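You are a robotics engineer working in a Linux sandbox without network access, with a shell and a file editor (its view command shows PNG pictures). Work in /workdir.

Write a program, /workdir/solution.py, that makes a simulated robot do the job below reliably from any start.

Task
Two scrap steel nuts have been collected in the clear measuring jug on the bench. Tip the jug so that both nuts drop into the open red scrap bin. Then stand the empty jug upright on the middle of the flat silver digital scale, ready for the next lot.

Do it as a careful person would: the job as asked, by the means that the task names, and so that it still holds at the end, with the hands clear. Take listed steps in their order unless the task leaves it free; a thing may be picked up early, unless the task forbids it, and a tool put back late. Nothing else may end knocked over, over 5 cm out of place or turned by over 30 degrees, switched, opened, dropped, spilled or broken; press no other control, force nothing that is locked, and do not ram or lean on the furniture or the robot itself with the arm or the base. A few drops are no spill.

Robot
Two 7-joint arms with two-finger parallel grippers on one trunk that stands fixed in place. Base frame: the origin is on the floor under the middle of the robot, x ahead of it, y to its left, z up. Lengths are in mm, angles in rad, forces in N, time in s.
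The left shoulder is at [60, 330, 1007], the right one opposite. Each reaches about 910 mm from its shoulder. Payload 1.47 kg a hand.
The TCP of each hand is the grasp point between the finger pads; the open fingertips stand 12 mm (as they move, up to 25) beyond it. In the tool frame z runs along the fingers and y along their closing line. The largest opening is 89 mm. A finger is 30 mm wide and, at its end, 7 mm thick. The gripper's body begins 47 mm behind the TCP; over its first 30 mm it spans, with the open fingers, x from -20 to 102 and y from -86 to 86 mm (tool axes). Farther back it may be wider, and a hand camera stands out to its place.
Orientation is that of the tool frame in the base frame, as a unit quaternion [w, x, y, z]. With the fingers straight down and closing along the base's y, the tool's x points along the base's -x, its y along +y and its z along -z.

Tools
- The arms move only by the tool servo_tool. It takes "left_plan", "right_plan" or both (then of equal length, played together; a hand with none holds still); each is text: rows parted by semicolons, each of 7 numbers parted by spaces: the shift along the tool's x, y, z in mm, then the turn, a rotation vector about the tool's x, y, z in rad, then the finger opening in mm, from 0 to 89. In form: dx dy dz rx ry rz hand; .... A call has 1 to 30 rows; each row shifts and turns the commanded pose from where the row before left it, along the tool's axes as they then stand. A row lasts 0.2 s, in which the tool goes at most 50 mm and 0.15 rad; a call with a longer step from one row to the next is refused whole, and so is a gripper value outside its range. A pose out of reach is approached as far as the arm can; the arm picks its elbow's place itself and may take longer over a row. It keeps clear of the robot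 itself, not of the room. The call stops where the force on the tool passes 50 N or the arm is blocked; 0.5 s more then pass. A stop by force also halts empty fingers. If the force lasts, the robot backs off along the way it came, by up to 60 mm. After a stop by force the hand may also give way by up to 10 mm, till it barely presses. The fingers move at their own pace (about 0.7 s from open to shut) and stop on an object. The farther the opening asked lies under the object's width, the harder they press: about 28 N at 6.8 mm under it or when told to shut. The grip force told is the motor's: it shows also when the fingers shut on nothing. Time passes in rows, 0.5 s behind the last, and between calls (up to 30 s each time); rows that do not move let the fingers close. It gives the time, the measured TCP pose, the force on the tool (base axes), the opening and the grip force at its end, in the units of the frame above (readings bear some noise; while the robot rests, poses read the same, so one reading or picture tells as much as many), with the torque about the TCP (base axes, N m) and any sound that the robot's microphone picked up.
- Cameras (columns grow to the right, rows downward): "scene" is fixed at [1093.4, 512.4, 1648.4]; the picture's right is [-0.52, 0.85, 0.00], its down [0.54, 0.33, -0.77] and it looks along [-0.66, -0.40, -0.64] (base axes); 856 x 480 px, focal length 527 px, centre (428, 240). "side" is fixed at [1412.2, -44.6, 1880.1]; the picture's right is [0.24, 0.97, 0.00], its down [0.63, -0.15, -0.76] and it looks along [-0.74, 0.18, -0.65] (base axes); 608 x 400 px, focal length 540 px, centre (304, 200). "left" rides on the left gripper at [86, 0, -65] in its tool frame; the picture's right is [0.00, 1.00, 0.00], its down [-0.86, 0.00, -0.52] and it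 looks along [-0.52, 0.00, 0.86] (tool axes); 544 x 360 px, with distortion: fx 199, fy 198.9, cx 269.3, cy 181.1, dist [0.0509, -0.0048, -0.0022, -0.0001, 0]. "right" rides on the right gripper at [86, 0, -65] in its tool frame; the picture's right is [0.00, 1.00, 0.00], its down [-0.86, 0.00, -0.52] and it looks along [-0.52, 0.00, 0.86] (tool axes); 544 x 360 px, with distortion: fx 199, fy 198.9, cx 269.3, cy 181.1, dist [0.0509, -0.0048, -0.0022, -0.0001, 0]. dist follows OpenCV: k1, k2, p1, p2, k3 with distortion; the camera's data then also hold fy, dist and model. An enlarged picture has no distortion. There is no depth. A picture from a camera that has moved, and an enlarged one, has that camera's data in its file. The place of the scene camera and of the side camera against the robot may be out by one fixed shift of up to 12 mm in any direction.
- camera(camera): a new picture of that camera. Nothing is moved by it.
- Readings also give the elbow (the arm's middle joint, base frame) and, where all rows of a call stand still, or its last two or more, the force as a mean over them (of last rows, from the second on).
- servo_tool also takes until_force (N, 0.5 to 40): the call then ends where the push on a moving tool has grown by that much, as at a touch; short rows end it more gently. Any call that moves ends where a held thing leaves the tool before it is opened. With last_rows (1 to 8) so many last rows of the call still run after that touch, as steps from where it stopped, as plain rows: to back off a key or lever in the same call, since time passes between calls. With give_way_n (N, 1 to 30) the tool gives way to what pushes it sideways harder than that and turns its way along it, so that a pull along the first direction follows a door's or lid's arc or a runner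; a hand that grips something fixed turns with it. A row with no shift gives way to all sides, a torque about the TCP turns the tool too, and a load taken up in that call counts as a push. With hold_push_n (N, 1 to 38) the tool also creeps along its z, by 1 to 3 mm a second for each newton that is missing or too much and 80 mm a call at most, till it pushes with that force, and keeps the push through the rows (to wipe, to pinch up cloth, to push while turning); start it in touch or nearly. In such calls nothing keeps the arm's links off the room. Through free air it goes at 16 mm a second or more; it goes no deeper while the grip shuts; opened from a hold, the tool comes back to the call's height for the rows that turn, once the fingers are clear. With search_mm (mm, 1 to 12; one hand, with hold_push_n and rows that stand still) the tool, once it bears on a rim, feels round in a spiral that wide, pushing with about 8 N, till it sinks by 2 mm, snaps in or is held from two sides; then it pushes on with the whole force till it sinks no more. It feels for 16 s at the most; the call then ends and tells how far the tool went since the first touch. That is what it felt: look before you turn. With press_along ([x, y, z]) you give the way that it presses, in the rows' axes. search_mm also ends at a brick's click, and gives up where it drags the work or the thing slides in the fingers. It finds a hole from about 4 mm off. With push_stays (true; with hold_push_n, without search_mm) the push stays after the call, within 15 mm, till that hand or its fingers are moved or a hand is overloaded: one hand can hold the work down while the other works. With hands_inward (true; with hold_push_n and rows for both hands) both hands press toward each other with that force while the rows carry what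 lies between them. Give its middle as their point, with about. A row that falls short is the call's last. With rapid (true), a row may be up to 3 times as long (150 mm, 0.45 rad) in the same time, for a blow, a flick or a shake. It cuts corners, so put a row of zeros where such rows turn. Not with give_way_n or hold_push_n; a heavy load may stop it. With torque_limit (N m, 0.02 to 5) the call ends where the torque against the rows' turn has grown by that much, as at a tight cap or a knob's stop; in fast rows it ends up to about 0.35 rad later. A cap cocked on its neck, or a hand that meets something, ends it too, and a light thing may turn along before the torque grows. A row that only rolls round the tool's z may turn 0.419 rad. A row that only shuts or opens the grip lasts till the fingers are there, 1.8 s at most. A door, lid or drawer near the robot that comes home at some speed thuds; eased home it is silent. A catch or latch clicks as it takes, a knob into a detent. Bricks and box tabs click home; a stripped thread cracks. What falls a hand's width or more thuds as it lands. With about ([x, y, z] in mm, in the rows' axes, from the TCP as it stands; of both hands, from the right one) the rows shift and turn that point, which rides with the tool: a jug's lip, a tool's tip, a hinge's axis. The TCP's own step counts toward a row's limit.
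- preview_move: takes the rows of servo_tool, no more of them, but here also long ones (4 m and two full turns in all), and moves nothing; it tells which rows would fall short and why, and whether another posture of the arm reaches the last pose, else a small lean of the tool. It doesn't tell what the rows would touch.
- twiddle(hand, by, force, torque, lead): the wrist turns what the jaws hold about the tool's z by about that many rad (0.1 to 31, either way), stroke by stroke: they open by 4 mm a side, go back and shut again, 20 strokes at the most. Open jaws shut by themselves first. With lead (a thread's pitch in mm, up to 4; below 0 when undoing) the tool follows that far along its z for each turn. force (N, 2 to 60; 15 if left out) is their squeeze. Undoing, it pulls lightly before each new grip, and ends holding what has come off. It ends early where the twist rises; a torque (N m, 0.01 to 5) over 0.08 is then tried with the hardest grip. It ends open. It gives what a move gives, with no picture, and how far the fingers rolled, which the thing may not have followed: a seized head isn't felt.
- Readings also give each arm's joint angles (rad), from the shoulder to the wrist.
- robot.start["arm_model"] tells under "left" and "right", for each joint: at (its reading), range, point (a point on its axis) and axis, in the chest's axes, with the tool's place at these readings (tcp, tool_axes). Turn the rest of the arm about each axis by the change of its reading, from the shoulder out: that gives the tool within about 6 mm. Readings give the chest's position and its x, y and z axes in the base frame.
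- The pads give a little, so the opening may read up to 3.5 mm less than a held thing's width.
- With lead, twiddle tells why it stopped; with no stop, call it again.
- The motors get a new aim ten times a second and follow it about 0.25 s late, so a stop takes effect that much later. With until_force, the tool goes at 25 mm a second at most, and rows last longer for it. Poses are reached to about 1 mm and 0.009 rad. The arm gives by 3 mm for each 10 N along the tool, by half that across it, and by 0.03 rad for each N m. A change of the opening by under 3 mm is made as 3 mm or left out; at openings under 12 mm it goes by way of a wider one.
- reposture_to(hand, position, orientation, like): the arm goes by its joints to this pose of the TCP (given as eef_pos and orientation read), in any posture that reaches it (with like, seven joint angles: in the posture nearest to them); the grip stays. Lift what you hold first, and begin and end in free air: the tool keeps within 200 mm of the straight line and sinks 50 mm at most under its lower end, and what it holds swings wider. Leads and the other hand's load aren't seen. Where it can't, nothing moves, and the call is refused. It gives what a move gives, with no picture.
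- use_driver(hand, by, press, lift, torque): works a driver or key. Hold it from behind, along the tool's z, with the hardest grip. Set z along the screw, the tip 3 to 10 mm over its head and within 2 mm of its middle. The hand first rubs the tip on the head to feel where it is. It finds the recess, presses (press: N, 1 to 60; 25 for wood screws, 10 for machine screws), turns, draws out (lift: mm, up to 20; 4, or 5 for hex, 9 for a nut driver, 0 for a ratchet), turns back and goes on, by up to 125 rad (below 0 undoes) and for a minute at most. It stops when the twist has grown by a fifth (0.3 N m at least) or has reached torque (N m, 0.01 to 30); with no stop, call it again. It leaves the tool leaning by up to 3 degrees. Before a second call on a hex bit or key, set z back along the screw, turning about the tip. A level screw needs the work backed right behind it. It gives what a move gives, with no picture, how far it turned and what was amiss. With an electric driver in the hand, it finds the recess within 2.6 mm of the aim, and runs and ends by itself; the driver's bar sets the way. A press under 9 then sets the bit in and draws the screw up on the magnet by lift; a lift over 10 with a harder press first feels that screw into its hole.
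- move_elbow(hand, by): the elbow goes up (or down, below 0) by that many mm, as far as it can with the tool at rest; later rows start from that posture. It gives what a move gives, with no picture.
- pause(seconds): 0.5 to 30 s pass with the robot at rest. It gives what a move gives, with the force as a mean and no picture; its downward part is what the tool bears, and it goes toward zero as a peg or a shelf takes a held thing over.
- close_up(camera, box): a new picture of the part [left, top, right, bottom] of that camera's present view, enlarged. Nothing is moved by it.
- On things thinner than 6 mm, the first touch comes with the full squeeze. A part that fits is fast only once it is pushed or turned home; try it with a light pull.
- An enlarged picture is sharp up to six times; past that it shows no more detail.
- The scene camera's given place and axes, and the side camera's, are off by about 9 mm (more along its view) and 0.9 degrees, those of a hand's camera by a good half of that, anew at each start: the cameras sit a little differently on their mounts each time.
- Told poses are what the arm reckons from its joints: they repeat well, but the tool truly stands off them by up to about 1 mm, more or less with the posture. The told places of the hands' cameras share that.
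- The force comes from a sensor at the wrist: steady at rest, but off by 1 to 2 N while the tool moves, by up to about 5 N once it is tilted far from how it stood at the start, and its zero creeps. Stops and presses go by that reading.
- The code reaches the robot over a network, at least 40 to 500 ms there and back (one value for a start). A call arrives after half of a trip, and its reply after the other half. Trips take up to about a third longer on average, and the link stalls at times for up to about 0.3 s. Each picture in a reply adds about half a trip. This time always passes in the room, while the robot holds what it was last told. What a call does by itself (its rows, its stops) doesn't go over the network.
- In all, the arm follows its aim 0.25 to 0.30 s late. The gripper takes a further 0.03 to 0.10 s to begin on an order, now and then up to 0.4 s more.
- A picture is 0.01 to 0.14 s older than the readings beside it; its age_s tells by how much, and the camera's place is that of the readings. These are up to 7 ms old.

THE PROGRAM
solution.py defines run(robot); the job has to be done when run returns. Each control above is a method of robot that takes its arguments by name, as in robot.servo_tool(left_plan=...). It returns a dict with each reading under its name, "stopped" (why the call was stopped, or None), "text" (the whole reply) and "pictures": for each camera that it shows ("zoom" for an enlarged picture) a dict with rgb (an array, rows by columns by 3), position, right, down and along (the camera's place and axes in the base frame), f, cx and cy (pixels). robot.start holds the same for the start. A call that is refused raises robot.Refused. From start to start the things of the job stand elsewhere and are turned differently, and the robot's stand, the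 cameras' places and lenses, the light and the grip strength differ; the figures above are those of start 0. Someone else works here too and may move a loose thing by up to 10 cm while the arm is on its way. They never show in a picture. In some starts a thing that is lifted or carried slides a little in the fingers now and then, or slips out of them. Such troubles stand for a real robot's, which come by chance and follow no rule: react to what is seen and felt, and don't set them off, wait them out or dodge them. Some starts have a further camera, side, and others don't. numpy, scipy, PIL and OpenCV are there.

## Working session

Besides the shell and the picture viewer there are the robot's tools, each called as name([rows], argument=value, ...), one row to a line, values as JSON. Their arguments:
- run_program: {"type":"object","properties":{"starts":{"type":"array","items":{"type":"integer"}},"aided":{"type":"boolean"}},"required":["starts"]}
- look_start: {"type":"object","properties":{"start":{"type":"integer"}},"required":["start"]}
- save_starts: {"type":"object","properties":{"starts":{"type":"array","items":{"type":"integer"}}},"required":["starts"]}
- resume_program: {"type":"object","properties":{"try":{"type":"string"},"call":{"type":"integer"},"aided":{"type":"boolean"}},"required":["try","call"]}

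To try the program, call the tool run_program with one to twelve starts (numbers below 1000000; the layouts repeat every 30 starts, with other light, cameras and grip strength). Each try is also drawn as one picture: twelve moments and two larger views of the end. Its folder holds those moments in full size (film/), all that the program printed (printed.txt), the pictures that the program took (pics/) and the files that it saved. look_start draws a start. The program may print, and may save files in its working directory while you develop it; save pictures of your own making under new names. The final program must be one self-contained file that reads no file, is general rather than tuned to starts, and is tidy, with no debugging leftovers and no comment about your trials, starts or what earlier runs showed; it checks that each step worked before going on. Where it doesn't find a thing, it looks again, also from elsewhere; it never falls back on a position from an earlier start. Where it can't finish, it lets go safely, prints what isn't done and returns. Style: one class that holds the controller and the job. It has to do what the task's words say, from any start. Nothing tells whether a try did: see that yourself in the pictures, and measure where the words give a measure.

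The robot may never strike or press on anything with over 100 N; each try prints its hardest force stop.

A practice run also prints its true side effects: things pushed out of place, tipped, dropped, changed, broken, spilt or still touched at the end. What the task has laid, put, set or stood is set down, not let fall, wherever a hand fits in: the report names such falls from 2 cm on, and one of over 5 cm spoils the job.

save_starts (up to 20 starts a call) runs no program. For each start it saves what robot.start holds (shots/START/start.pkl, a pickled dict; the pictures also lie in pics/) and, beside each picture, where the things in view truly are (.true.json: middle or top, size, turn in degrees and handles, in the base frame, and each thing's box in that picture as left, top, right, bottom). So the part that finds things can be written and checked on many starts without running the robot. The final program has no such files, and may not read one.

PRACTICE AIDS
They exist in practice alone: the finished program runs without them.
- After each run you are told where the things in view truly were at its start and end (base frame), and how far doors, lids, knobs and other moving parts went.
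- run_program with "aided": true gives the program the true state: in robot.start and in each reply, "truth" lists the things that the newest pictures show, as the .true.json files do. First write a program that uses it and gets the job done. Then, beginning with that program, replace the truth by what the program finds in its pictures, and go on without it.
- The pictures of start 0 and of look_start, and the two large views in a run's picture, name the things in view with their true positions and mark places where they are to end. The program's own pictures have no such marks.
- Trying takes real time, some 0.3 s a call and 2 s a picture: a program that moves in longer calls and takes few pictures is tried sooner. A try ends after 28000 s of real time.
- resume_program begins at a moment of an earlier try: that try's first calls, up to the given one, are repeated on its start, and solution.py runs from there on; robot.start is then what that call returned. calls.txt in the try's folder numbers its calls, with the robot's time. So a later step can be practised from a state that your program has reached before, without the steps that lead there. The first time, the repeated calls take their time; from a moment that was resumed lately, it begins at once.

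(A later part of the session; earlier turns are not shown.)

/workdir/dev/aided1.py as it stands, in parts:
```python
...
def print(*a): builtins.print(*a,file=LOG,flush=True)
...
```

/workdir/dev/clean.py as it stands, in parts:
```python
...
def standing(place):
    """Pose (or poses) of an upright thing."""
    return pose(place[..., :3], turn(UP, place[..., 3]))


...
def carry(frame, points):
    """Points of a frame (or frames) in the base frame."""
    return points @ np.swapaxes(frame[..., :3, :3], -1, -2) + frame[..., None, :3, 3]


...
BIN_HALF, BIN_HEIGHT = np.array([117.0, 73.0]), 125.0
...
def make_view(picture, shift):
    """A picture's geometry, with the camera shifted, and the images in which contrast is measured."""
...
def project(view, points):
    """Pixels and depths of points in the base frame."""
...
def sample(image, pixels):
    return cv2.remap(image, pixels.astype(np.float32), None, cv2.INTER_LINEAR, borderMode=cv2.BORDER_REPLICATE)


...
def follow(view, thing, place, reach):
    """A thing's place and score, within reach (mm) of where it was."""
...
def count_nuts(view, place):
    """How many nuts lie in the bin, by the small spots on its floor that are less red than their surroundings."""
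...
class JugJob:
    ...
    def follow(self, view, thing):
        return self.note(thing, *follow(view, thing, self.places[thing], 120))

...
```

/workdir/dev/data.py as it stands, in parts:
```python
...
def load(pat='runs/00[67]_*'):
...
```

```bash
cd /workdir && wc -l dev/clean.py dev/tail.py && sed -n 1,420p dev/clean.py
```

```text
  702 dev/clean.py
   43 dev/tail.py
  745 total
"""Tips two nuts from a measuring jug into a scrap bin, then stands the jug on the middle of a scale.

Lengths are in mm and angles in rad. A place is (x, y, z, yaw) in the base frame; a pose is a 4 x 4 matrix.
Things are found by fitting their outlines to the pictures of the hand cameras.
"""
from types import SimpleNamespace

import cv2
import numpy as np
from scipy.spatial.transform import Rotation

AHEAD, LEFT, UP = np.eye(3)


# Geometry

def turn(axis, angle):
    """Rotation matrix (or matrices) about a unit axis."""
    return Rotation.from_rotvec(np.multiply.outer(angle, axis)).as_matrix()


def wrap(angle):
    return (angle + np.pi) % (2 * np.pi) - np.pi


def bearing(vector):
    return np.arctan2(vector[1], vector[0])


def pose(position=0.0, rotation=np.eye(3)):
    """Pose (or poses) from positions and rotation matrices."""
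    matrix = np.tile(np.eye(4), np.broadcast_shapes(np.shape(position)[:-1], rotation.shape[:-2]) + (1, 1))
    matrix[..., :3, :3], matrix[..., :3, 3] = rotation, position
    return matrix


def standing(place):
    """Pose (or poses) of an upright thing."""
    return pose(place[..., :3], turn(UP, place[..., 3]))


def tool_pose(position, yaw, pitch):
    """Pose of a hand with its camera on top, pointing along yaw and down by pitch."""
    return pose(position, turn(UP, yaw) @ turn(LEFT, pitch) @ np.column_stack([UP, -LEFT, AHEAD]))


def carry(frame, points):
    """Points of a frame (or frames) in the base frame."""
    return points @ np.swapaxes(frame[..., :3, :3], -1, -2) + frame[..., None, :3, 3]


def distance(place, other):
    """Distance as seen from above."""
    return np.hypot(*(place - other)[:2])


def gap(points, place, half_size):
    """Distances, as seen from above, from points to the rectangle that a thing covers."""
    local = carry(np.linalg.inv(standing(place)), points)[..., :2]
    return np.linalg.norm(np.maximum(np.abs(local) - half_size, 0), axis=-1)


def grid(*axes):
    return np.stack(np.meshgrid(*axes, indexing="ij"), axis=-1).reshape(-1, len(axes))


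def trace(*lines, spacing):
    """Evenly spaced points along polylines, with their tangents."""
    points, tangents = [], []
    for line in map(np.asarray, lines):
        length = np.r_[0, np.cumsum(np.linalg.norm(np.diff(line, axis=0), axis=1))]
        count = max(1, round(length[-1] / spacing))
        at = (np.arange(count) + 0.5) * length[-1] / count
        before, after = (np.column_stack([np.interp(at + d, length, c) for c in line.T]) for d in (-0.5, 0.5))
        points.append((before + after) / 2)
        tangents.append(after - before)
    return np.vstack(points), np.vstack(tangents)


ROUND = np.linspace(-np.pi, np.pi, 145)


def ring(radius, z):
    return np.column_stack([radius * np.cos(ROUND), radius * np.sin(ROUND), np.full(len(ROUND), z)])


# The things. A shape is a list of (kind of contrast, weight, traced curves) in the thing's own frame.

BENCH_Z = 850.0
PAN_Z = BENCH_Z + 18.0
BENCH_AREA = ((350, 950), (-650, 650))

# The jug: origin at the middle of its foot, x from the handle to the spout.
JUG_HEIGHT, RIM_RADIUS, FOOT_RADIUS = 144.0, 58.8, 50.0
HANDLE_POINT = np.array([-95.0, 0.0, 95.0])
HANDLE_WIDTHS = (15.0, 28.0)
HANDLE_EDGES = [[(-60, y, 126), (-84, y, 126), (-92, y, 122), (-95, y, 112), (-95, y, 35)] for y in (-10.5, 10.5)]
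RIM = ring(RIM_RADIUS + 11.3 * np.exp(-(ROUND / 0.297) ** 2), JUG_HEIGHT)
JUG_HULL = np.vstack([RIM, ring(FOOT_RADIUS, 0)])
JUG = [("line", 1.0, trace(RIM, spacing=4)), ("edge", 0.25, trace(*HANDLE_EDGES, spacing=7)),
       ("edge", 0.25, trace(ring(47, 4), spacing=9))]
PLAIN_RIM = [("line", 1.0, trace(ring(RIM_RADIUS, JUG_HEIGHT), spacing=4))]

# The scale: origin at the middle of its pan, x away from the display.
SCALE_HALF = np.array([110.0, 85.0])
SCALE_MIDDLE = np.array([-18.0, 0.0, 0.0])
SCALE_OUTLINE = np.array([(-110, -70, 0), (-95, -85, 0), (95, -85, 0), (110, -70, 0), (110, 70, 0),
                          (95, 85, 0), (-95, 85, 0), (-110, 70, 0), (-110, -70, 0)])
DISPLAY = [(-119, -31, 0), (-93, -31, 0), (-93, 31, 0), (-119, 31, 0), (-119, -31, 0)]
SCALE = [("bright", 1.0, trace(SCALE_OUTLINE + SCALE_MIDDLE, spacing=8)), ("green", 0.3, trace(DISPLAY, spacing=5))]

# The bin: origin at the middle of its floor, x toward its low front.
BIN_HALF, BIN_HEIGHT = np.array([117.0, 73.0]), 125.0
BIN_OUTLINE = np.array([(-117, -73, 0), (117, -73, 0), (117, 73, 0), (-117, 73, 0), (-117, -73, 0)])
BIN_FLOOR = BIN_OUTLINE * [0.96, 0.94, 1]
BIN = [("red", 1.0, trace([(112, -73, 125), (-117, -73, 125), (-117, 73, 125), (112, 73, 125)],
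                          [(115, -70, 62), (115, 70, 62)], BIN_FLOOR,
                          *zip(BIN_FLOOR[:4], BIN_OUTLINE + BIN_HEIGHT * UP), spacing=10))]

NUTS, NUT_SIZE = 2, 27.0

SHAPES = {"jug": JUG, "bin": BIN, "scale": SCALE}
# A thing counts as seen from its least score on where it is expected, and from its sure score on anywhere.
LEAST_SCORE = {"jug": 0.45, "bin": 0.12, "scale": 0.17}
SURE_SCORE = {"jug": 0.6, "bin": 0.19, "scale": 0.35}
GRAIN = {"line": 0.03, "edge": 0.04, "bright": 0.12, "green": 0.04, "red": 0.2}


# Vision

def make_view(picture, shift):
    """A picture's geometry, with the camera shifted, and the images in which contrast is measured."""
    r, g, b = cv2.split(cv2.GaussianBlur(picture["rgb"].astype(np.float32), (0, 0), 0.7))
    return SimpleNamespace(
        origin=picture["position"] + shift,
        axes=np.column_stack([picture["right"], picture["down"], picture["along"]]),
        focal=np.array([picture["f"], picture.get("fy", picture["f"])]),
        centre=np.array([picture["cx"], picture["cy"]]), dist=picture.get("dist", np.zeros(5)),
        size=np.array(r.shape[::-1]), grey=np.log((r + g + b) / 3 + 20),
        red=np.clip((r - np.maximum(g, b)) / (r + 20), 0, None), green=(2 * g - r - b) / (g + 20))


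def project(view, points):
    """Pixels and depths of points in the base frame."""
    local = (points - view.origin) @ view.axes
    depth = np.maximum(local[..., 2], 1.0)
    x, y = (np.clip(local[..., i] / depth, -2, 2) for i in (0, 1))
    k1, k2, p1, p2, k3 = view.dist
    r2 = x * x + y * y
    radial = 1 + r2 * (k1 + r2 * (k2 + r2 * k3))
    bent = np.stack([x * radial + 2 * p1 * x * y + p2 * (r2 + 2 * x * x),
                     y * radial + 2 * p2 * x * y + p1 * (r2 + 2 * y * y)], axis=-1)
    return view.centre + view.focal * bent, depth


def sample(image, pixels):
    return cv2.remap(image, pixels.astype(np.float32), None, cv2.INTER_LINEAR, borderMode=cv2.BORDER_REPLICATE)


def shown(view, pixels):
    return np.all((pixels > 2) & (pixels < view.size - 3), axis=-1)


def evidence(view, shape, poses, slack):
    """How well the picture bears out the shape at each pose, give or take slack (mm).

    A point of a curve counts for as much as the picture changes more across the curve than along it.
    """
    total = 0.0
    for kind, weight, (points, tangents) in shape:
        pixels, depth = project(view, carry(poses, points))
        along = project(view, carry(poses, points + tangents))[0] - pixels
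        width, least = (2.2, 2.0) if kind == "line" else (max(slack, 1.0), 1.3)
        reach = np.maximum(width * view.focal[0] / depth, least)
        along *= (reach / (np.linalg.norm(along, axis=-1) + 1e-9))[..., None]
        across = along[..., ::-1] * [1, -1]
        image = {"red": view.red, "green": view.green}.get(kind, view.grey)
        inner, outer, ahead, behind = (sample(image, pixels + d) for d in (across, -across, along, -along))
        if kind == "line":
            middle = sample(image, pixels)
            change, clutter = middle - (inner + outer) / 2, np.abs(middle - (ahead + behind) / 2)
            change = np.maximum(change, -0.6 * change)
        else:
            change, clutter = inner - outer, np.abs(ahead - behind)
            change = np.maximum(change, 0) if kind in ("bright", "green") else np.abs(change)
        total += weight * np.mean((change - clutter) / (change + clutter + GRAIN[kind]) * shown(view, pixels), axis=1)
    return total


def fit(view, shape, guess, steps, rounds, span=2, poses=standing):
    """Parameters and score after a shrinking grid search; poses() turns rows of parameters into poses."""
    offsets = grid(*[np.arange(-span, span + 1) * step if step else [0] for step in steps])
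    for level in range(rounds):
        tried = guess + offsets / 2 ** level
        scores = evidence(view, shape, poses(tried), steps[0] / 2 ** level)
        guess = tried[np.argmax(scores)]
    return guess, scores.max()


def best(fits):
    return max(fits, key=lambda found: found[1])


def peaks(image, count, apart):
    """(row, column) of the highest places in an image."""
    image, found = image.copy(), []
    for _ in range(count):
        row, column = np.unravel_index(np.argmax(image), image.shape)
        found.append((row, column))
        cv2.circle(image, (int(column), int(row)), apart, -1e9, -1)
    return found


def top_view(view, image, z, area, margin, cell):
    """The level z as seen from above, with a margin of cells; what of it is shown; the inner cells' points."""
    xs, ys = (np.arange(low - margin * cell, high + margin * cell, cell) for low, high in area)
    ground = np.stack(np.broadcast_arrays(xs[None], ys[:, None], z), axis=-1)
    pixels = project(view, ground)[0]
    return sample(image, pixels), shown(view, pixels), ground[margin:-margin, margin:-margin]


def likely_patches(view, image, z, outline):
    """Places on the bench where a level patch with that outline stands out in the image."""
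    cell, margin = 4.0, 40
    top, _, ground = top_view(view, image, z, BENCH_AREA, margin, cell)
    yaws, matches = np.arange(0, np.pi, np.pi / 24), []
    for yaw in yaws:
        stamp = np.zeros((2 * margin + 1, 2 * margin + 1), np.float32)
        cv2.fillPoly(stamp, [np.int32(np.round((outline @ turn(UP, yaw).T)[:, :2] / cell + margin))], 1)
        matches.append(cv2.matchTemplate(top, stamp - cv2.GaussianBlur(stamp, (0, 0), 4), cv2.TM_CCORR))
    which = np.argmax(matches, axis=0)
    return [np.r_[ground[at], yaws[which[at]] + flip]
            for at in peaks(np.max(matches, axis=0), 4, 6) for flip in (0, np.pi)]


def likely_rims(view, z, area, count):
    """Places where the picture's edges run round a ring of the size of the jug's rim."""
    cell, margin = 1.5, 46
    top, visible, ground = top_view(view, view.grey, z + JUG_HEIGHT, area, margin, cell)
    dy, dx = np.gradient(top)
    xx, yy, xy = (cv2.GaussianBlur(d, (0, 0), 1.3) for d in (dx * dx, dy * dy, dx * dy))
    v, u = np.mgrid[-margin:margin + 1, -margin:margin + 1].astype(np.float32) * cell
    band, angle = np.exp(-((np.hypot(u, v) - RIM_RADIUS) / 2.5) ** 2), np.arctan2(v, u)
    match = sum(cv2.matchTemplate(visible * part / (xx + yy + 1e-4), band * wave(2 * angle), cv2.TM_CCORR)
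                for part, wave in ((xx - yy, np.cos), (2 * xy, np.sin)))
    return [np.r_[ground[at][:2], z, 0.0] for at in peaks(match, count, 12)]


def fit_jug(view, guess):
    """The standing jug from a rough place of its rim, however it is turned."""
    guess, _ = fit(view, PLAIN_RIM, guess, (1.5, 1.5, 3, 0), rounds=2, span=6)
    guess, _ = fit(view, JUG, guess, (0, 0, 0, np.pi / 72), rounds=1, span=72)
    return fit(view, JUG, guess, (1, 1, 2, 0.04), rounds=3)


def search(view, thing):
    """Places anywhere on the bench where a thing may be, the likeliest first."""
    if thing == "jug":
        fits = [fit_jug(view, guess) for guess in likely_rims(view, BENCH_Z, BENCH_AREA, 8)]
    elif thing == "scale":
        fits = [fit(view, SCALE, guess - np.r_[turn(UP, guess[3]) @ SCALE_MIDDLE, 0], (4, 4, 0, 0.04), rounds=4)
                for guess in likely_patches(view, view.grey, PAN_Z, SCALE_OUTLINE)]
    else:
        fits = [fit(view, BIN, guess - [0, 0, 85, 0], (14, 14, 0, 0.14), rounds=5)
                for guess in likely_patches(view, view.red, BENCH_Z + 85, BIN_OUTLINE)]
    return [place for place, _ in sorted(fits, key=lambda found: -found[1])]


def follow(view, thing, place, reach):
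    """A thing's place and score, within reach (mm) of where it was."""
    if thing == "jug":
        area = [(middle - reach, middle + reach) for middle in place[:2]]
        return best(fit_jug(view, guess) for guess in [place, *likely_rims(view, place[2], area, 4)])
    shifts = np.arange(-reach, reach + 1, 8)
    tried = place + grid(shifts, shifts, [0], np.arange(-8, 9) * 0.07)
    likely = np.argsort(-evidence(view, SHAPES[thing], standing(tried), 8))[:6]
    return best(fit(view, SHAPES[thing], tried[i], (4, 4, 0, 0.035), rounds=3) for i in likely)


def fit_held_jug(view, jug):
    """Pose and score of the held jug, which may have nodded, swung and slid from the pose given."""
    def slid(rows):
        forward, upward, nod, swing = rows.T
        pivot = HANDLE_POINT + np.outer(forward, AHEAD) + np.outer(upward, UP)
        return jug @ pose(pivot, turn(LEFT, nod) @ turn(UP, swing)) @ pose(-HANDLE_POINT)

    guess, _ = fit(view, JUG, np.zeros(4), (0, 0, 0.012, 0.012), rounds=1, span=28, poses=slid)
    guess, score = fit(view, JUG, guess, (1.2, 1.2, 0.008, 0.008), rounds=3, poses=slid)
    return slid(guess[None])[0], score


def frame_box(view, thing, place):
    """The part of the picture, in its own proportions, that shows a thing with some room around it."""
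    pixels = project(view, carry(standing(place), np.vstack([points for _, _, (points, _) in SHAPES[thing]])))[0]
    size = view.size * np.clip(np.max(1.4 * np.ptp(pixels, axis=0) / view.size), 0.2, 1.0)
    corner = np.clip((pixels.min(axis=0) + pixels.max(axis=0) - size) / 2, 0, view.size - size)
    return np.r_[corner, corner + size].astype(int).tolist()


def count_nuts(view, place):
    """How many nuts lie in the bin, by the small spots on its floor that are less red than their surroundings."""
    cell = 1.5
    u, v = np.meshgrid(np.arange(-135, 135, cell), np.arange(-90, 90, cell))
    floor = carry(standing(place), np.stack([u, v, np.full_like(u, 10)], axis=-1))
    red = sample(view.red, project(view, floor)[0])
    dull = cv2.morphologyEx(red, cv2.MORPH_BLACKHAT, cv2.getStructuringElement(cv2.MORPH_ELLIPSE, (23, 23)))
    count, labels = cv2.connectedComponents(np.uint8((dull > 0.08) | (red < 0.2)))
    nuts = 0
    for label in range(1, count):
        spot = np.column_stack([u[labels == label], v[labels == label]])
        if len(spot) * cell ** 2 > 80 and np.all(np.abs(spot) < BIN_HALF + 12):
            width, length = sorted(cv2.minAreaRect(spot.astype(np.float32))[1])
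            if width > 8:
                nuts += 2 if length > 1.5 * NUT_SIZE else 1
    return nuts


# The job

SIDES = {"left": 1, "right": -1}
SHOULDER = np.array([60.0, 330.0, 1007.0])
# Stations of the left hand as (x, y, z, yaw, pitch); the right hand's are their mirror images.
LOOKOUTS = [(400, 200, 1250, 0.0, 0.66), (440, 330, 1330, -0.4, 0.85), (380, 380, 1260, 0.1, 0.66)]
REST = (300, 420, 1330, 0.2, 0.85)
POSTURE = [0.52, -0.88, 0.05, 2.32, -0.5, 0.95, 0.7]  # elbow up, with room for the wrist to roll
CAMERA = np.array([86.0, 0.0, -65.0])  # in the tool frame

GRIP_PITCH, RAISED_PITCH = np.radians([20, -12])
GRIP = tool_pose(HANDLE_POINT, 0.0, GRIP_PITCH)
OVERLOOK = tool_pose(HANDLE_POINT + [-50, 0, 215], 0.0, np.radians(45))
APPROACH = [(pose(15 * UP) @ GRIP @ pose([0, 0, -70]), 18.0), (GRIP, 7.0)]  # with how far the jug may be off there
OPENING = 60.0
CARRY_Z = BENCH_Z + BIN_HEIGHT + 40.0
CLEAR_Z = BENCH_Z + 340.0  # of the hand: clear of all things, however the jug hangs from it
POUR_Z = BENCH_Z + BIN_HEIGHT + 22.0
PEEK_TIP, FULL_TIPS = np.radians(40), np.radians([120, 135])
CENTRED = 12.0
ATTEMPTS = 5


class JugJob:
    """The controller and the job. A step that fails raises RuntimeError; the job then starts over."""

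    def __init__(self, robot):
        self.robot, self.reading = robot, robot.start
        self.hand = "left"
        self.opening = OPENING
        self.camera_shift = {hand: np.zeros(3) for hand in SIDES}  # in the tool's axes
        self.places = {}
        self.held = None  # the jug's pose in the tool frame while it is in the hand
        self.nuts_seen = None  # how many lay in the bin after tipping

    def run(self):
        on_scale = False
        for _ in range(ATTEMPTS):
            try:
                self.survey()
                self.take_jug()
                if self.nuts_seen is None:
                    self.empty_jug()
                self.stand_jug_on_scale()
                self.check_jug_on_scale()
                on_scale = True
                break
            except (RuntimeError, self.robot.Refused) as trouble:
                print(f"Trouble: {trouble}")
                if not self.let_go():
                    break
        if self.nuts_seen is None:
            print("Not done: the nuts were not tipped into the bin.")
        elif self.nuts_seen < NUTS:
            print(f"Not sure: {self.nuts_seen} of the {NUTS} nuts could be seen in the bin.")
        print("The jug stands on the scale." if on_scale else "Not done: the jug is not on the middle of the scale.")

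    # Moving

    def read(self, name, hand=None):
        return self.reading[f"{hand or self.hand}_{name}"]

    def tool(self, hand=None):
        w, x, y, z = self.read("orientation", hand)
        return pose(np.array(self.read("eef_pos", hand)), Rotation.from_quat([x, y, z, w]).as_matrix())

    def heading(self, place, hand=None):
        """The direction from the hand's shoulder to a place."""
        return bearing(place[:3] - SHOULDER * [1, SIDES[hand or self.hand], 1])

    def go_to_station(self, hand, station):
        x, y, z, yaw, pitch = station
        side = SIDES[hand]
        rotation = Rotation.from_matrix(tool_pose(0.0, side * yaw, pitch)[:3, :3])
        self.reading = self.robot.reposture_to(
            hand=hand, position=[x, side * y, z], orientation=np.roll(rotation.as_quat(), 1).tolist(), like=POSTURE)

    def rows(self, poses, step, swing):
        """Rows for servo_tool that lead through the poses."""
        rows, start = [], self.tool()
        for goal in poses:
            change = np.linalg.inv(start) @ goal
            spin = Rotation.from_matrix(change[:3, :3]).as_rotvec()
            count = int(max(np.linalg.norm(change[:3, 3]) / step, np.linalg.norm(spin) / swing)) + 1
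            for i in range(count):
                shift = Rotation.from_rotvec(-spin * i / count).apply(change[:3, 3] / count)
                rows.append(" ".join(f"{value:.4f}" for value in (*shift, *spin / count, self.opening)))
            start = goal
        return rows

    def servo(self, rows, **options):
        """Plays the rows and tells why they were stopped, if they were."""
        for first in range(0, len(rows), 30):
            plan = {f"{self.hand}_plan": ";".join(rows[first:first + 30])}
            self.reading = self.robot.servo_tool(**plan, **options)
            if self.held is not None and self.read("width") < HANDLE_WIDTHS[0]:
                self.held = None
                raise RuntimeError("the jug slipped out of the fingers")
            if self.reading["stopped"]:
                return self.reading["stopped"]
        return None

    def move(self, *poses, step=32.0, swing=0.1):
```

```bash
cd /workdir && sed -n 420,1100p dev/clean.py
```

```text
    def move(self, *poses, step=32.0, swing=0.1):
        """Moves through the poses and checks that the hand got to the last."""
        stopped = self.servo(self.rows(poses, step, swing))
        if stopped:
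            raise RuntimeError(f"the arm was {stopped}")
        miss = np.linalg.inv(self.tool()) @ poses[-1]
        if np.linalg.norm(miss[:3, 3]) > 12 or Rotation.from_matrix(miss[:3, :3]).magnitude() > 0.12:
            raise RuntimeError("the arm could not reach its goal")

    def move_jug(self, *poses, **pace):
        self.move(*(jug @ np.linalg.inv(self.held) for jug in poses), **pace)

    def set_fingers(self, opening):
        self.opening = opening
        self.servo([f"0 0 0 0 0 0 {opening}"])

    def lower(self, goal, force):
        """Goes slowly toward the goal until the hand feels that force; tells whether it did."""
        return self.servo(self.rows([goal], 4.5, 0.1), until_force=force) is not None

    def rise(self, z):
        self.move(pose(max(z - self.tool()[2, 3], 0) * UP) @ self.tool())

    def back_away(self):
        """Opens the fingers, draws them back from the handle and rises above the jug."""
        self.held = None
        self.set_fingers(OPENING)
        self.move(self.tool() @ pose([0, 0, -70]))
        self.rise(PAN_Z + JUG_HEIGHT + 70)

    def put_jug_back(self):
        """Stands the jug where it was taken from, however it hangs in the fingers.

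        With the fingers raised, a jug that has nodded touches the bench with the front of its foot.
        That holds it while the fingers turn down about the handle, until it can be pushed flat.
        """
        home = self.places["jug"]

        def hand(height, pitch):
            return standing(home) @ tool_pose([HANDLE_POINT[0], 0, height], 0.0, pitch)

        self.rise(CLEAR_Z)
        self.move(hand(CLEAR_Z - home[2], GRIP_PITCH))
        for _ in range(3):
            self.move(hand(220, RAISED_PITCH))
            self.lower(hand(135, RAISED_PITCH), 6)
            self.move(hand(self.tool()[2, 3] - home[2], GRIP_PITCH), swing=0.06)
            self.lower(hand(80, GRIP_PITCH), 9)
            place, score = follow(self.look(), "jug", home, 40)
            if score > SURE_SCORE["jug"] and abs(place[2] - home[2]) < 6:
                break
        self.back_away()

    def let_go(self):
        """Gets the hand empty and clear of all things after a failed step; tells whether it is empty."""
        for _ in range(2):
            try:
                if self.held is not None:
                    self.put_jug_back()
                elif self.tool()[2, 3] < CLEAR_Z - 60:
                    self.back_away()
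                self.rise(CLEAR_Z)
                break
            except (RuntimeError, self.robot.Refused) as trouble:
                print(f"Trouble while letting go: {trouble}")
        return self.held is None

    # Looking

    def look(self, hand=None, box=None):
        hand = hand or self.hand
        reply = self.robot.close_up(camera=hand, box=box) if box else self.robot.camera(camera=hand)
        shift = self.tool(hand)[:3, :3] @ self.camera_shift[hand]
        return make_view(reply["pictures"]["zoom" if box else hand], shift)

    def look_closer(self, view, thing, place, hand=None):
        """Place and score of a thing in an enlarged part of the view."""
        return follow(self.look(hand, frame_box(view, thing, place)), thing, place, 24)

    def note(self, thing, place, score):
        """Keeps a sighting if it is good enough and tells how far the thing is from where it was."""
        if score < LEAST_SCORE[thing]:
            raise RuntimeError(f"the {thing} is not to be seen where it was")
        moved = distance(place, self.places[thing])
        self.places[thing] = place
        return moved

    def follow(self, view, thing):
        return self.note(thing, *follow(view, thing, self.places[thing], 120))

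    def level_under(self, place):
        """The height of what a jug at that place stands on."""
        middle = carry(standing(self.places["scale"]), SCALE_MIDDLE)[0]
        on_scale = gap(place[None, :3], np.r_[middle, self.places["scale"][3]], SCALE_HALF)[0] == 0
        return PAN_Z if on_scale else BENCH_Z

    def calibrate(self, place):
        """Takes the height error of a close sighting of the standing jug as the camera's, and keeps the rest."""
        level = self.level_under(place)
        shift = self.camera_shift[self.hand] + (level - place[2]) * self.tool()[2, :3]
        if np.linalg.norm(shift) > 20:
            raise RuntimeError("the jug does not seem to stand on the bench or the scale")
        self.camera_shift[self.hand] = shift
        self.places["jug"] = np.array([place[0], place[1], level, place[3]])

    def overlook_jug(self):
        """Measures the standing jug from above its handle and returns the view from there."""
        self.move(standing(self.places["jug"]) @ OVERLOOK, step=42)
        view = self.look()
        place, score = self.look_closer(view, "jug", follow(view, "jug", self.places["jug"], 140)[0])
        sight_line = place[:3] + JUG_HEIGHT * UP - view.origin
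        place[:3] += sight_line * (self.level_under(place) - place[2]) / sight_line[2]
        self.note("jug", place, score)
        return view

    def look_at_held_jug(self, least_score=LEAST_SCORE["jug"]):
        """Measures anew how the jug sits in the fingers and returns the view."""
        view = self.look()
        jug, score = fit_held_jug(view, self.tool() @ self.held)
        held = np.linalg.inv(self.tool()) @ jug
        if score < least_score or held[2, 2] > 0.05:
            raise RuntimeError("the jug has slid in the fingers")
        self.held = held
        return view

    # The steps

    def survey(self):
        """Finds the three things, from one lookout after another, and chooses the hand for the job."""
        self.places = {}
        for lookout in LOOKOUTS:
            for hand in sorted(SIDES, key=lambda hand: SIDES[hand] * self.tool(hand)[1, 3]):
                try:
                    self.go_to_station(hand, lookout)
                except self.robot.Refused:
                    continue
                self.search_with(hand)
            if len(self.places) == len(SHAPES):
                break
        else:
            raise RuntimeError("could not find the " + " or the ".join(SHAPES.keys() - self.places.keys()))
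        jug = self.places["jug"]
        self.hand, idle = sorted(SIDES, key=lambda hand: abs(wrap(self.heading(jug, hand) - jug[3])))
        self.go_to_station(idle, REST)

    def search_with(self, hand):
        """Looks for the things not yet found, and takes a closer look at the likeliest places of each."""
        view = self.look(hand)
        for thing in [thing for thing in SHAPES if thing not in self.places]:
            for guess in search(view, thing)[:3]:
                place, score = self.look_closer(view, thing, guess, hand)
                if score > SURE_SCORE[thing]:
                    self.places[thing] = place
                    break

    def approach_handle(self):
        """Brings the open fingers round the handle, looking on the way; backs away if the jug has moved."""
        for stop, tolerance in APPROACH:
            expected = self.places["jug"]
            self.move(standing(expected) @ stop, step=28)
            place, score = follow(self.look(), "jug", expected, 120)
            if (score < LEAST_SCORE["jug"] or distance(place, expected) > tolerance
                    or abs(wrap(place[3] - expected[3])) > 0.15):
                self.back_away()
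                return False
            self.calibrate(place)
        return True

    def take_jug(self):
        self.opening = OPENING
        for _ in range(3):
            self.overlook_jug()
            if self.approach_handle():
                break
        else:
            raise RuntimeError("the jug did not stay where it was seen")
        self.set_fingers(0)
        place, score = fit(self.look(), JUG, self.places["jug"], (2.5, 2.5, 2, 0.03), rounds=4, span=4)
        if not HANDLE_WIDTHS[0] < self.read("width") < HANDLE_WIDTHS[1] or score < LEAST_SCORE["jug"]:
            raise RuntimeError("the fingers did not shut on the handle")
        self.calibrate(place)
        home = self.places["jug"]
        self.held = np.linalg.inv(self.tool()) @ standing(home)
        self.move_jug(self.above(home, CARRY_Z), step=14)
        self.follow(self.look_at_held_jug(SURE_SCORE["jug"]), "bin")

    @staticmethod
    def above(place, z):
        return standing(np.array([place[0], place[1], z, place[3]]))

    def tipped(self, angle):
        """Pose of the jug tipped sideways by the angle, its lip over the bin and all of it above the walls."""
        bin_place = self.places["bin"]
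        sideways = turn(UP, -SIDES[self.hand] * np.radians(75)) @ AHEAD
        tip = turn(np.cross(UP, sideways), angle)
        fingers = tip @ self.held[2, :3]
        swivel = turn(UP, self.heading(bin_place) - bearing(fingers))
        lip = RIM_RADIUS * sideways + JUG_HEIGHT * UP
        position = carry(standing(bin_place), -15 * AHEAD)[0] - swivel @ (25 * sideways + tip @ lip)
        position[2] = np.interp(angle, [0, np.pi / 2], [CARRY_Z, POUR_Z]) - (JUG_HULL @ tip[2]).min()
        return pose(position, swivel @ tip)

    def tip(self, start, end, swing=0.1):
        angles = np.linspace(start, end, int(abs(end - start) / 0.19) + 2)
        self.move_jug(*map(self.tipped, angles), swing=swing)

    def peek_into_bin(self):
        """Rolls the hand over the bin's near end, so that the camera sees all its floor beside the jug."""
        bin_place = self.places["bin"]
        heading = self.heading(bin_place)
        near_end = np.clip(turn(UP, heading - bin_place[3]) @ (-105 * AHEAD), [-110, -55, 0], [110, 55, 0])
        camera = carry(standing(bin_place), near_end + 410 * UP)[0]
        roll = turn(UP, SIDES[self.hand] * PEEK_TIP)
        self.move(tool_pose(camera, heading, GRIP_PITCH) @ pose(0.0, roll) @ pose(-CAMERA))
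        return self.look_at_held_jug()

    def empty_jug(self):
        """Tips the jug over the bin, and once more and further if the nuts are not both seen in it."""
        for _ in range(3):
            if self.follow(self.peek_into_bin(), "bin") < 25:
                break
        else:
            raise RuntimeError("the bin did not stay where it was seen")
        for full_tip in FULL_TIPS:
            self.tip(PEEK_TIP, np.pi / 2)
            self.tip(np.pi / 2, full_tip, swing=0.04)
            self.nuts_seen = 0
            self.tip(full_tip, PEEK_TIP)
            view = self.peek_into_bin()
            self.follow(view, "bin")
            self.nuts_seen = count_nuts(view, self.places["bin"])
            if self.nuts_seen >= NUTS:
                break

    def place_on_scale(self):
        """The jug's place on the middle of the scale, turned so that the hand stays clear of the bin."""
        scale = self.places["scale"]
        offsets = np.linspace(-0.9, 0.9, 37)
        places = np.r_[scale[:3], self.heading(scale)] + np.outer(offsets, [0, 0, 0, 1])
        hand_line = carry(standing(places), np.outer(np.linspace(-95, -400, 12), AHEAD))
        room = gap(hand_line, self.places["bin"], BIN_HALF).min(axis=1)
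        return places[np.argmin(np.abs(offsets) + 0.03 * np.maximum(115 - room, 0))]

    def stand_jug_on_scale(self):
        """Measures the scale from beside it and again from just above its pan, then sets the jug down."""
        for _ in range(3):
            over = self.above(self.place_on_scale(), CARRY_Z)
            toward_bin = np.sign(over[:3, 1] @ (self.places["bin"][:3] - over[:3, 3]))
            self.move_jug(over @ pose([-70, 130 * toward_bin, 0]))
            self.follow(self.look_at_held_jug(), "scale")
            place = self.place_on_scale()
            self.move_jug(self.above(place, CARRY_Z))
            if self.lower_jug(place, 30):
                raise RuntimeError("the jug touched something above the scale")
            scale, score = follow(self.look_at_held_jug(), "scale", self.places["scale"], 120)
            if score > LEAST_SCORE["scale"] and distance(scale, place) < 15:
                self.places["scale"] = scale
                self.set_down(self.place_on_scale())
                return
            self.move_jug(self.above(place, CARRY_Z))
        raise RuntimeError("the scale did not stay where it was seen")

    def lower_jug(self, place, height):
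        """Lowers the jug to a height above a place; tells whether it touched on the way."""
        return self.lower(self.above(place, place[2] + height) @ np.linalg.inv(self.held), 4)

    def set_down(self, place):
        """Lowers the jug until the hand feels it stand, and lets go of it."""
        self.move_jug(self.above(place, place[2] + 25))
        if not self.lower_jug(place, -12) or (self.tool() @ self.held)[2, 3] > place[2] + 15:
            raise RuntimeError("the jug did not come to stand on the scale")
        self.places["jug"] = place
        self.back_away()

    def check_jug_on_scale(self):
        self.follow(self.overlook_jug(), "scale")
        off = distance(self.places["jug"], self.places["scale"])
        if off > CENTRED:
            raise RuntimeError(f"the jug stands {off:.0f} mm off the middle of the scale")


def run(robot):
    JugJob(robot).run()
```

```bash
cd /workdir && cat dev/tail.py; echo -----; cat dev/e8.py; echo -----; cat dev/e7.py; echo ----; cat dev/rep.py; echo; echo ----; cat dev/show.py; echo ---; cat dev/q.py; ls runs | tail -30
```

```text
# ---- development wrapper ----
import pickle as _pk, time as _tm, sys as _sys
_LOG = open('log.txt', 'w'); _SAVED = []
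def _log(*a): print(*a, file=_LOG, flush=True)
def _r(x, n=1): return np.round(np.asarray(x, float), n).tolist()
def _who():
    f = _sys._getframe(2); names = []
    while f and f.f_code.co_name != 'run':
        if not f.f_code.co_name.startswith(('_', '<')): names.append(f.f_code.co_name)
        f = f.f_back
    return '/'.join(names[::-1])
class _Spy:
    def __init__(s, robot): s.robot = robot; s.start = robot.start; s.Refused = robot.Refused; s.job = None; s.n = 0
    def __getattr__(s, name):
        def _call(**kw):
            who = _who(); s.n += 1
            try: r = getattr(s.robot, name)(**kw)
            except s.Refused as e: _log(s.n, 'REFUSED', who, name, e); raise
            if r['pictures']:
                j = s.job
                _SAVED.append(dict(r, who=who, n=s.n, hand=kw['camera'], tool=j.tool(kw['camera']), held=j.held, places={k: v.copy() for k, v in j.places.items()}, shift=j.camera_shift[kw['camera']].copy()))
                _log(s.n, 'PIC', who, kw)
            else:
                h = kw.get('hand', s.job.hand)
                _log(s.n, who, 't', r['clock'], r['stopped'], r[h + '_eef_pos'], 'F', r[h + '_wrist_force'], 'w', r[h + '_width'], r[h + '_grip_force'], 'q', _r(r[h + '_joint angles'], 2), r.get('heard') or '')
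            return r
        return _call
def _wrap(name, show):
    f = globals()[name]
    def _g(*a, **k):
        r = f(*a, **k); _log('     =', name, show(a, r)); return r
    globals()[name] = _g
_wrap('follow', lambda a, r: '%s %s %.0f sc %.2f' % (a[1], _r(r[0][:3]), np.degrees(wrap(r[0][3])), r[1]))
_wrap('fit_held_jug', lambda a, r: 'change %s %s sc %.2f' % (_r((np.linalg.inv(a[1]) @ r[0] @ pose(HANDLE_POINT))[:3, 3] - HANDLE_POINT), _r(np.degrees(Rotation.from_matrix((np.linalg.inv(a[1]) @ r[0])[:3, :3]).as_rotvec())), r[1]))
_wrap('count_nuts', lambda a, r: r)
def run(robot):
    spy = _Spy(robot); spy.job = job = JugJob(spy)
    try: job.run()
    finally:
        _log('END', {k: _r(v, 2) for k, v in job.places.items()}, 'shift', _r(job.camera_shift[job.hand]))
        _pk.dump(_SAVED, open('saved.pkl', 'wb'))
-----
import sys,pickle,glob; sys.path.insert(0,'/workdir/dev')
import clean; from clean import *
for pat in sys.argv[1:]:
  for run in sorted(glob.glob('/workdir/runs/%s_*'%pat)):
    L=pickle.load(open(run+'/saved.pkl','rb')); out=[]
    V=lambda r: make_view(list(r['pictures'].values())[0],r['tool'][:3,:3]@r['shift'])
    for r in L:
        if r['who'].startswith('empty_jug/peek'):
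            v=V(r); out.append(count_nuts(v,follow(v,'bin',r['places']['bin'],24)[0]))
    P=[r for r in L if r['places']][0]['places']; txt=''
    for r in [r for r in L if 'zoom' not in r['pictures']][:2]:
        v=V(r); C=search(v,'jug'); txt+=' | jugrank %s'%[i for i,c in enumerate(C) if distance(c,P['jug'])<25][:1]
        for th in('bin','scale'):
            C=search(v,th); sc=[float(evidence(v,SHAPES[th],standing(c[None]),1)[0]) for c in C]
            txt+=' %s %.2f/%.2f'%(th,sc[0],max([s for s,c in zip(sc,C) if distance(c,P[th])>50]+[0]))
    print(run.split('start')[-1],out,txt)
-----
import sys,pickle,glob; sys.path.insert(0,'/workdir/dev')
import clean; from clean import *
ims=[];ims2=[]
for pat in sys.argv[1:]:
  for run in sorted(glob.glob('/workdir/runs/%s_*'%pat)):
    try: L=[r for r in pickle.load(open(run+'/saved.pkl','rb')) if r['who'].startswith('empty_jug/peek')]
    except Exception: continue
    if len(L)<2: continue
    r=L[-1]; v=make_view(list(r['pictures'].values())[0],r['tool'][:3,:3]@r['shift']); place=follow(v,'bin',r['places']['bin'],24)[0]
    cell=1.5; u,w=np.meshgrid(np.arange(-135,135,cell),np.arange(-90,90,cell))
    top=cv2.GaussianBlur(sample(v.rgb,project(v,carry(standing(place),np.stack([u,w,np.full_like(u,10)],-1)))[0]),(0,0),1.0)
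    c=np.linalg.norm(np.log((top+15.)/(cv2.medianBlur(top,35)+15.)),axis=-1)
    g=lambda x: np.repeat(np.uint8(np.clip(x*255,0,255))[...,None],3,2)
    ims.append(np.vstack([top[:,:,::-1],g(c),g(sample(v.red,project(v,carry(standing(place),np.stack([u,w,np.full_like(u,10)],-1)))[0])*1.3)]))
while len(ims)%9: ims.append(0*ims[0])
cv2.imwrite('/workdir/dev/v.png',np.vstack([np.hstack(ims[i:i+9]) for i in range(0,len(ims),9)]))
----
# compact report of a batch: rep.py 010
import sys,glob,re
for run in sorted(glob.glob('/workdir/runs/%s_*'%sys.argv[1])):
    L=open(run+'/log.txt').read().split('\n'); out=[]; who=''
    for l in L:
        m=re.match(r'\d+ PIC (\w+)',l)
        if m and m[1]!=who: who=m[1]; out.append('| '+who[:5])
        m=re.match(r'\s+= (\w+) (\w+).* sc (\S+)',l)
        if m and m[1]!='search': out.append(('h' if m[1]=='fit_held_jug' else m[2][0])+'%d'%(100*float(m[3])))
        if 'count_nuts' in l: out.append('N'+l.split()[-1])
        if 'REFUSED' in l: out.append('REFUSED')
    print(run.split('start')[-1],' '.join(out))

----
# usage: show.py NCOL WIDTH run:n,n,n ...   (n = call number in log.txt)
import sys,pickle,glob,cv2,numpy as np
nc,w=int(sys.argv[1]),int(sys.argv[2]); h=int(w*0.662); ims=[]
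for a in sys.argv[3:]:
    s,ns=a.split(':'); run=sorted(glob.glob('/workdir/runs/*_start'+s))[-1]; L={r['n']:r for r in pickle.load(open(run+'/saved.pkl','rb'))}
    for n in ns.split(','):
        for r in ([L[int(n)]] if n.isdigit() else [r for r in L.values() if r['who'].startswith(n)]):
            im=cv2.resize(list(r['pictures'].values())[0]['rgb'][:,:,::-1],(w,h),interpolation=cv2.INTER_AREA)
            cv2.putText(im,'%s:%d'%(s,r['n']),(4,14),0,0.5,(0,255,255),1); ims.append(im)
while len(ims)%nc: ims.append(0*ims[0])
cv2.imwrite('/workdir/dev/v.png',np.vstack([np.hstack(ims[i:i+nc]) for i in range(0,len(ims),nc)]))
---
import sys,glob,re
for run in sorted(glob.glob('/workdir/runs/%s_*'%sys.argv[1])):
    L=open(run+'/log.txt').read().split('\n'); out=[]
    for key,k in (('set_fingers',0),('peek_into_bin/move',0),('empty_jug/tip',1),('set_down/servo',-1)):
        m=[l for l in L if key in l and ' q [' in l]
        if len(m)>max(k,0): out.append(' '.join('%4.1f'%float(x) for x in re.search(r' q \[(.*?)\]',m[k])[1].split(',')))
    print(run.split('start')[-1],' | '.join(out))
006_start9
007_start42
007_start44
007_start48
007_start50
007_start51
007_start52
007_start54
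007_start55
007_start56
007_start58
007_start59
007_start66
008_start100
008_start96
009_start100
009_start96
010_start101
010_start102
010_start103
010_start104
010_start105
010_start106
010_start107
010_start108
010_start109
010_start110
011_start101
012_start106
013_start106
```

```bash
cd /workdir && cat > dev/e9.py <<'EOF'
import sys,pickle,glob; sys.path.insert(0,'/workdir/dev')
import clean; from clean import *
T=[]
for pat in sys.argv[1:]:
  for run in sorted(glob.glob('/workdir/runs/%s_*'%pat)):
    try: L=[r for r in pickle.load(open(run+'/saved.pkl','rb')) if r['who'].startswith('empty_jug/peek')]
    except Exception: continue
    for k,r in enumerate(L):
        pic=list(r['pictures'].values())[0]
        v=make_view(pic,r['tool'][:3,:3]@r['shift']); place=follow(v,'bin',r['places']['bin'],24)[0]
        T.append(dict(run=run.split('/')[-1],k=k,n=len(L),pic=pic,shift=r['tool'][:3,:3]@r['shift'],place=place))
pickle.dump(T,open('/workdir/dev/bins.pkl','wb')); print([(t['run'][-3:],t['k']) for t in T])
EOF
python3 dev/e9.py 008 009 010 012 013
cat > dev/e10.py <<'EOF'
import sys,pickle,glob; sys.path.insert(0,'/workdir/dev')
import clean; from clean import *
T=pickle.load(open('/workdir/dev/bins.pkl','rb')); ims=[]
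a,b=int(sys.argv[1]),int(sys.argv[2])
for t in T[a:b]:
    v=make_view(t['pic'],t['shift']); place=t['place']
    cell=1.5; u,w=np.meshgrid(np.arange(-135,135,cell),np.arange(-90,90,cell))
    px=project(v,carry(standing(place),np.stack([u,w,np.full_like(u,10)],-1)))[0]
    top=sample(t['pic']['rgb'],px); red=sample(v.red,px)
    dull = cv2.morphologyEx(red, cv2.MORPH_BLACKHAT, cv2.getStructuringElement(cv2.MORPH_ELLIPSE, (23, 23)))
    g=lambda x: np.repeat(np.uint8(np.clip(x*255,0,255))[...,None],3,2)
    im=np.vstack([top[:,:,::-1],g(red*1.3),g(dull*4)]); cv2.putText(im,'%s %d n%d'%(t['run'][-3:],t['k'],count_nuts(v,place)),(2,12),0,0.45,(0,255,255),1); ims.append(im)
while len(ims)%9: ims.append(0*ims[0])
cv2.imwrite('/workdir/dev/v.png',np.vstack([np.hstack(ims[i:i+9]) for i in range(0,len(ims),9)]))
EOF
python3 dev/e10.py 0 27
```

```text
[('102', 0), ('102', 1), ('103', 0), ('103', 1), ('104', 0), ('104', 1), ('105', 0), ('105', 1), ('106', 0), ('106', 1), ('107', 0), ('107', 1), ('108', 0), ('108', 1), ('109', 0), ('109', 1), ('110', 0), ('110', 1)]
```

View /workdir/dev/v.png

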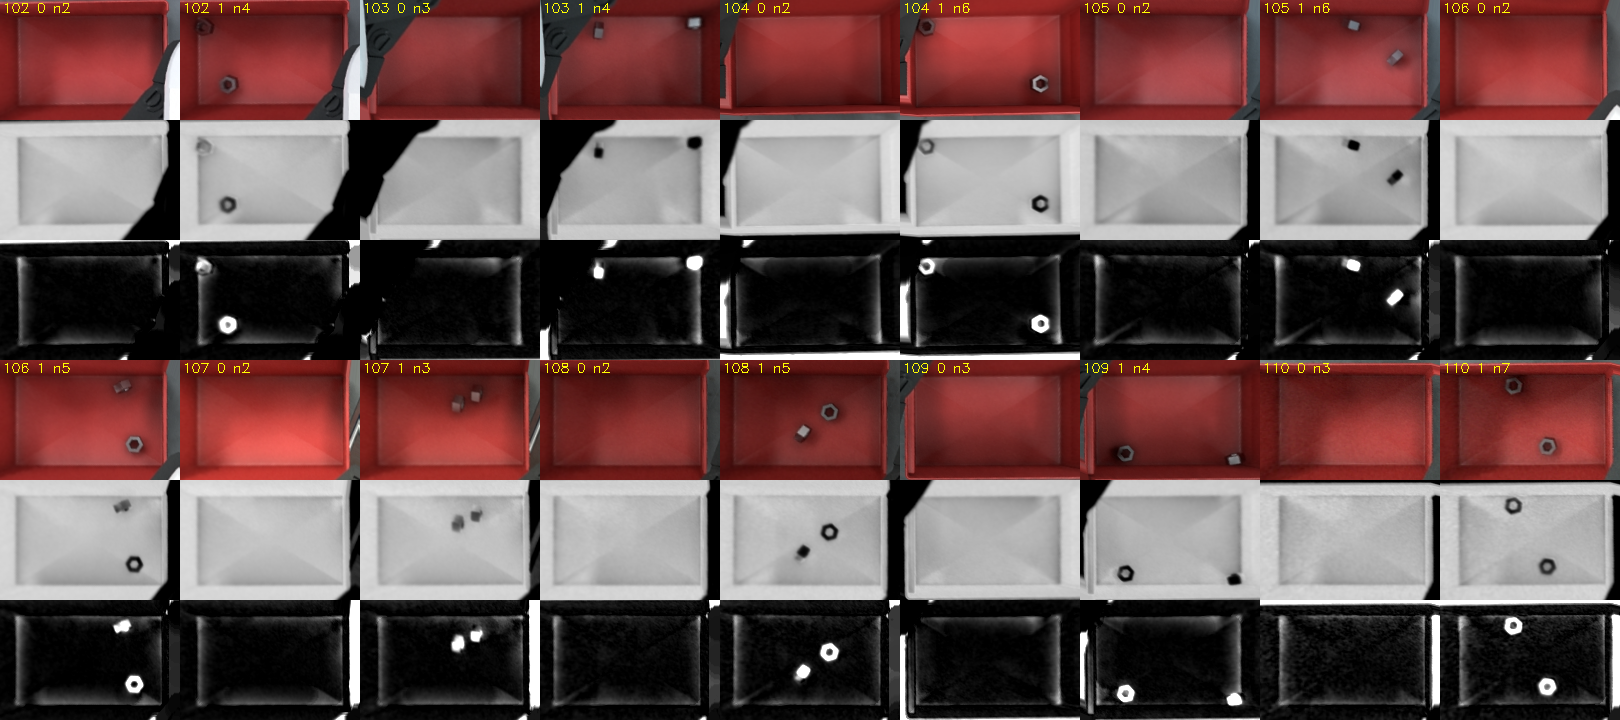

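```bash
cd /workdir && cat > dev/e11.py <<'EOF'
import sys,pickle,glob; sys.path.insert(0,'/workdir/dev')
import clean; from clean import *
T=pickle.load(open('/workdir/dev/bins.pkl','rb')); ims=[]
for t in T:
    v=make_view(t['pic'],t['shift']); place=t['place']
    cell=1.5; u,w=np.meshgrid(np.arange(-135,135,cell),np.arange(-90,90,cell))
    px=project(v,carry(standing(place),np.stack([u,w,np.full_like(u,10)],-1)))[0]
    red=sample(v.red,px)
    dull=np.minimum(*(cv2.morphologyEx(red,cv2.MORPH_BLACKHAT,np.ones(s,np.uint8)) for s in((1,41),(41,1))))
    out=[]
    for thr in(0.1,0.13):
        n,lab=cv2.connectedComponents(np.uint8((dull>thr)|(red<0.2))); o=[]
        for l in range(1,n):
            m=lab==l; spot=np.column_stack([u[m],w[m]])
            if np.all(np.abs(spot)<BIN_HALF+12) and m.sum()*2.25>15:
                o.append('%d:%.2f:%dx%d'%(m.sum()*2.25,dull[m].max(),*sorted(cv2.minAreaRect(spot.astype(np.float32))[1])))
        out.append(' '.join(o))
    print(t['run'][-3:],t['k'],' || '.join(out))
EOF
python3 dev/e11.py
```

```text
102 0  || 
102 1 292:0.24:17x22 582:0.45:25x25 || 191:0.24:15x21 528:0.45:24x26
103 0  || 
103 1 445:0.48:21x24 285:0.50:13x22 || 405:0.48:19x24 258:0.50:13x21
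104 0  || 
104 1 243:0.33:20x21 616:0.57:27x27 || 198:0.33:17x21 551:0.57:25x27
105 0  || 
105 1 346:0.52:15x25 409:0.49:15x26 || 292:0.52:15x20 369:0.49:13x25
106 0  || 
106 1 402:0.41:18x25 526:0.55:25x27 || 366:0.41:17x24 488:0.55:25x25
107 0  || 
107 1 306:0.37:18x19 420:0.37:19x24 || 276:0.37:18x18 384:0.37:19x24
108 0  || 
108 1 558:0.52:27x27 414:0.52:18x27 || 504:0.52:25x27 357:0.52:16x26
109 0  || 
109 1 555:0.54:25x25 335:0.50:19x21 || 501:0.54:24x25 321:0.50:16x21
110 0  || 
110 1 526:0.54:25x27 600:0.49:25x27 || 477:0.54:25x25 533:0.49:24x27
```

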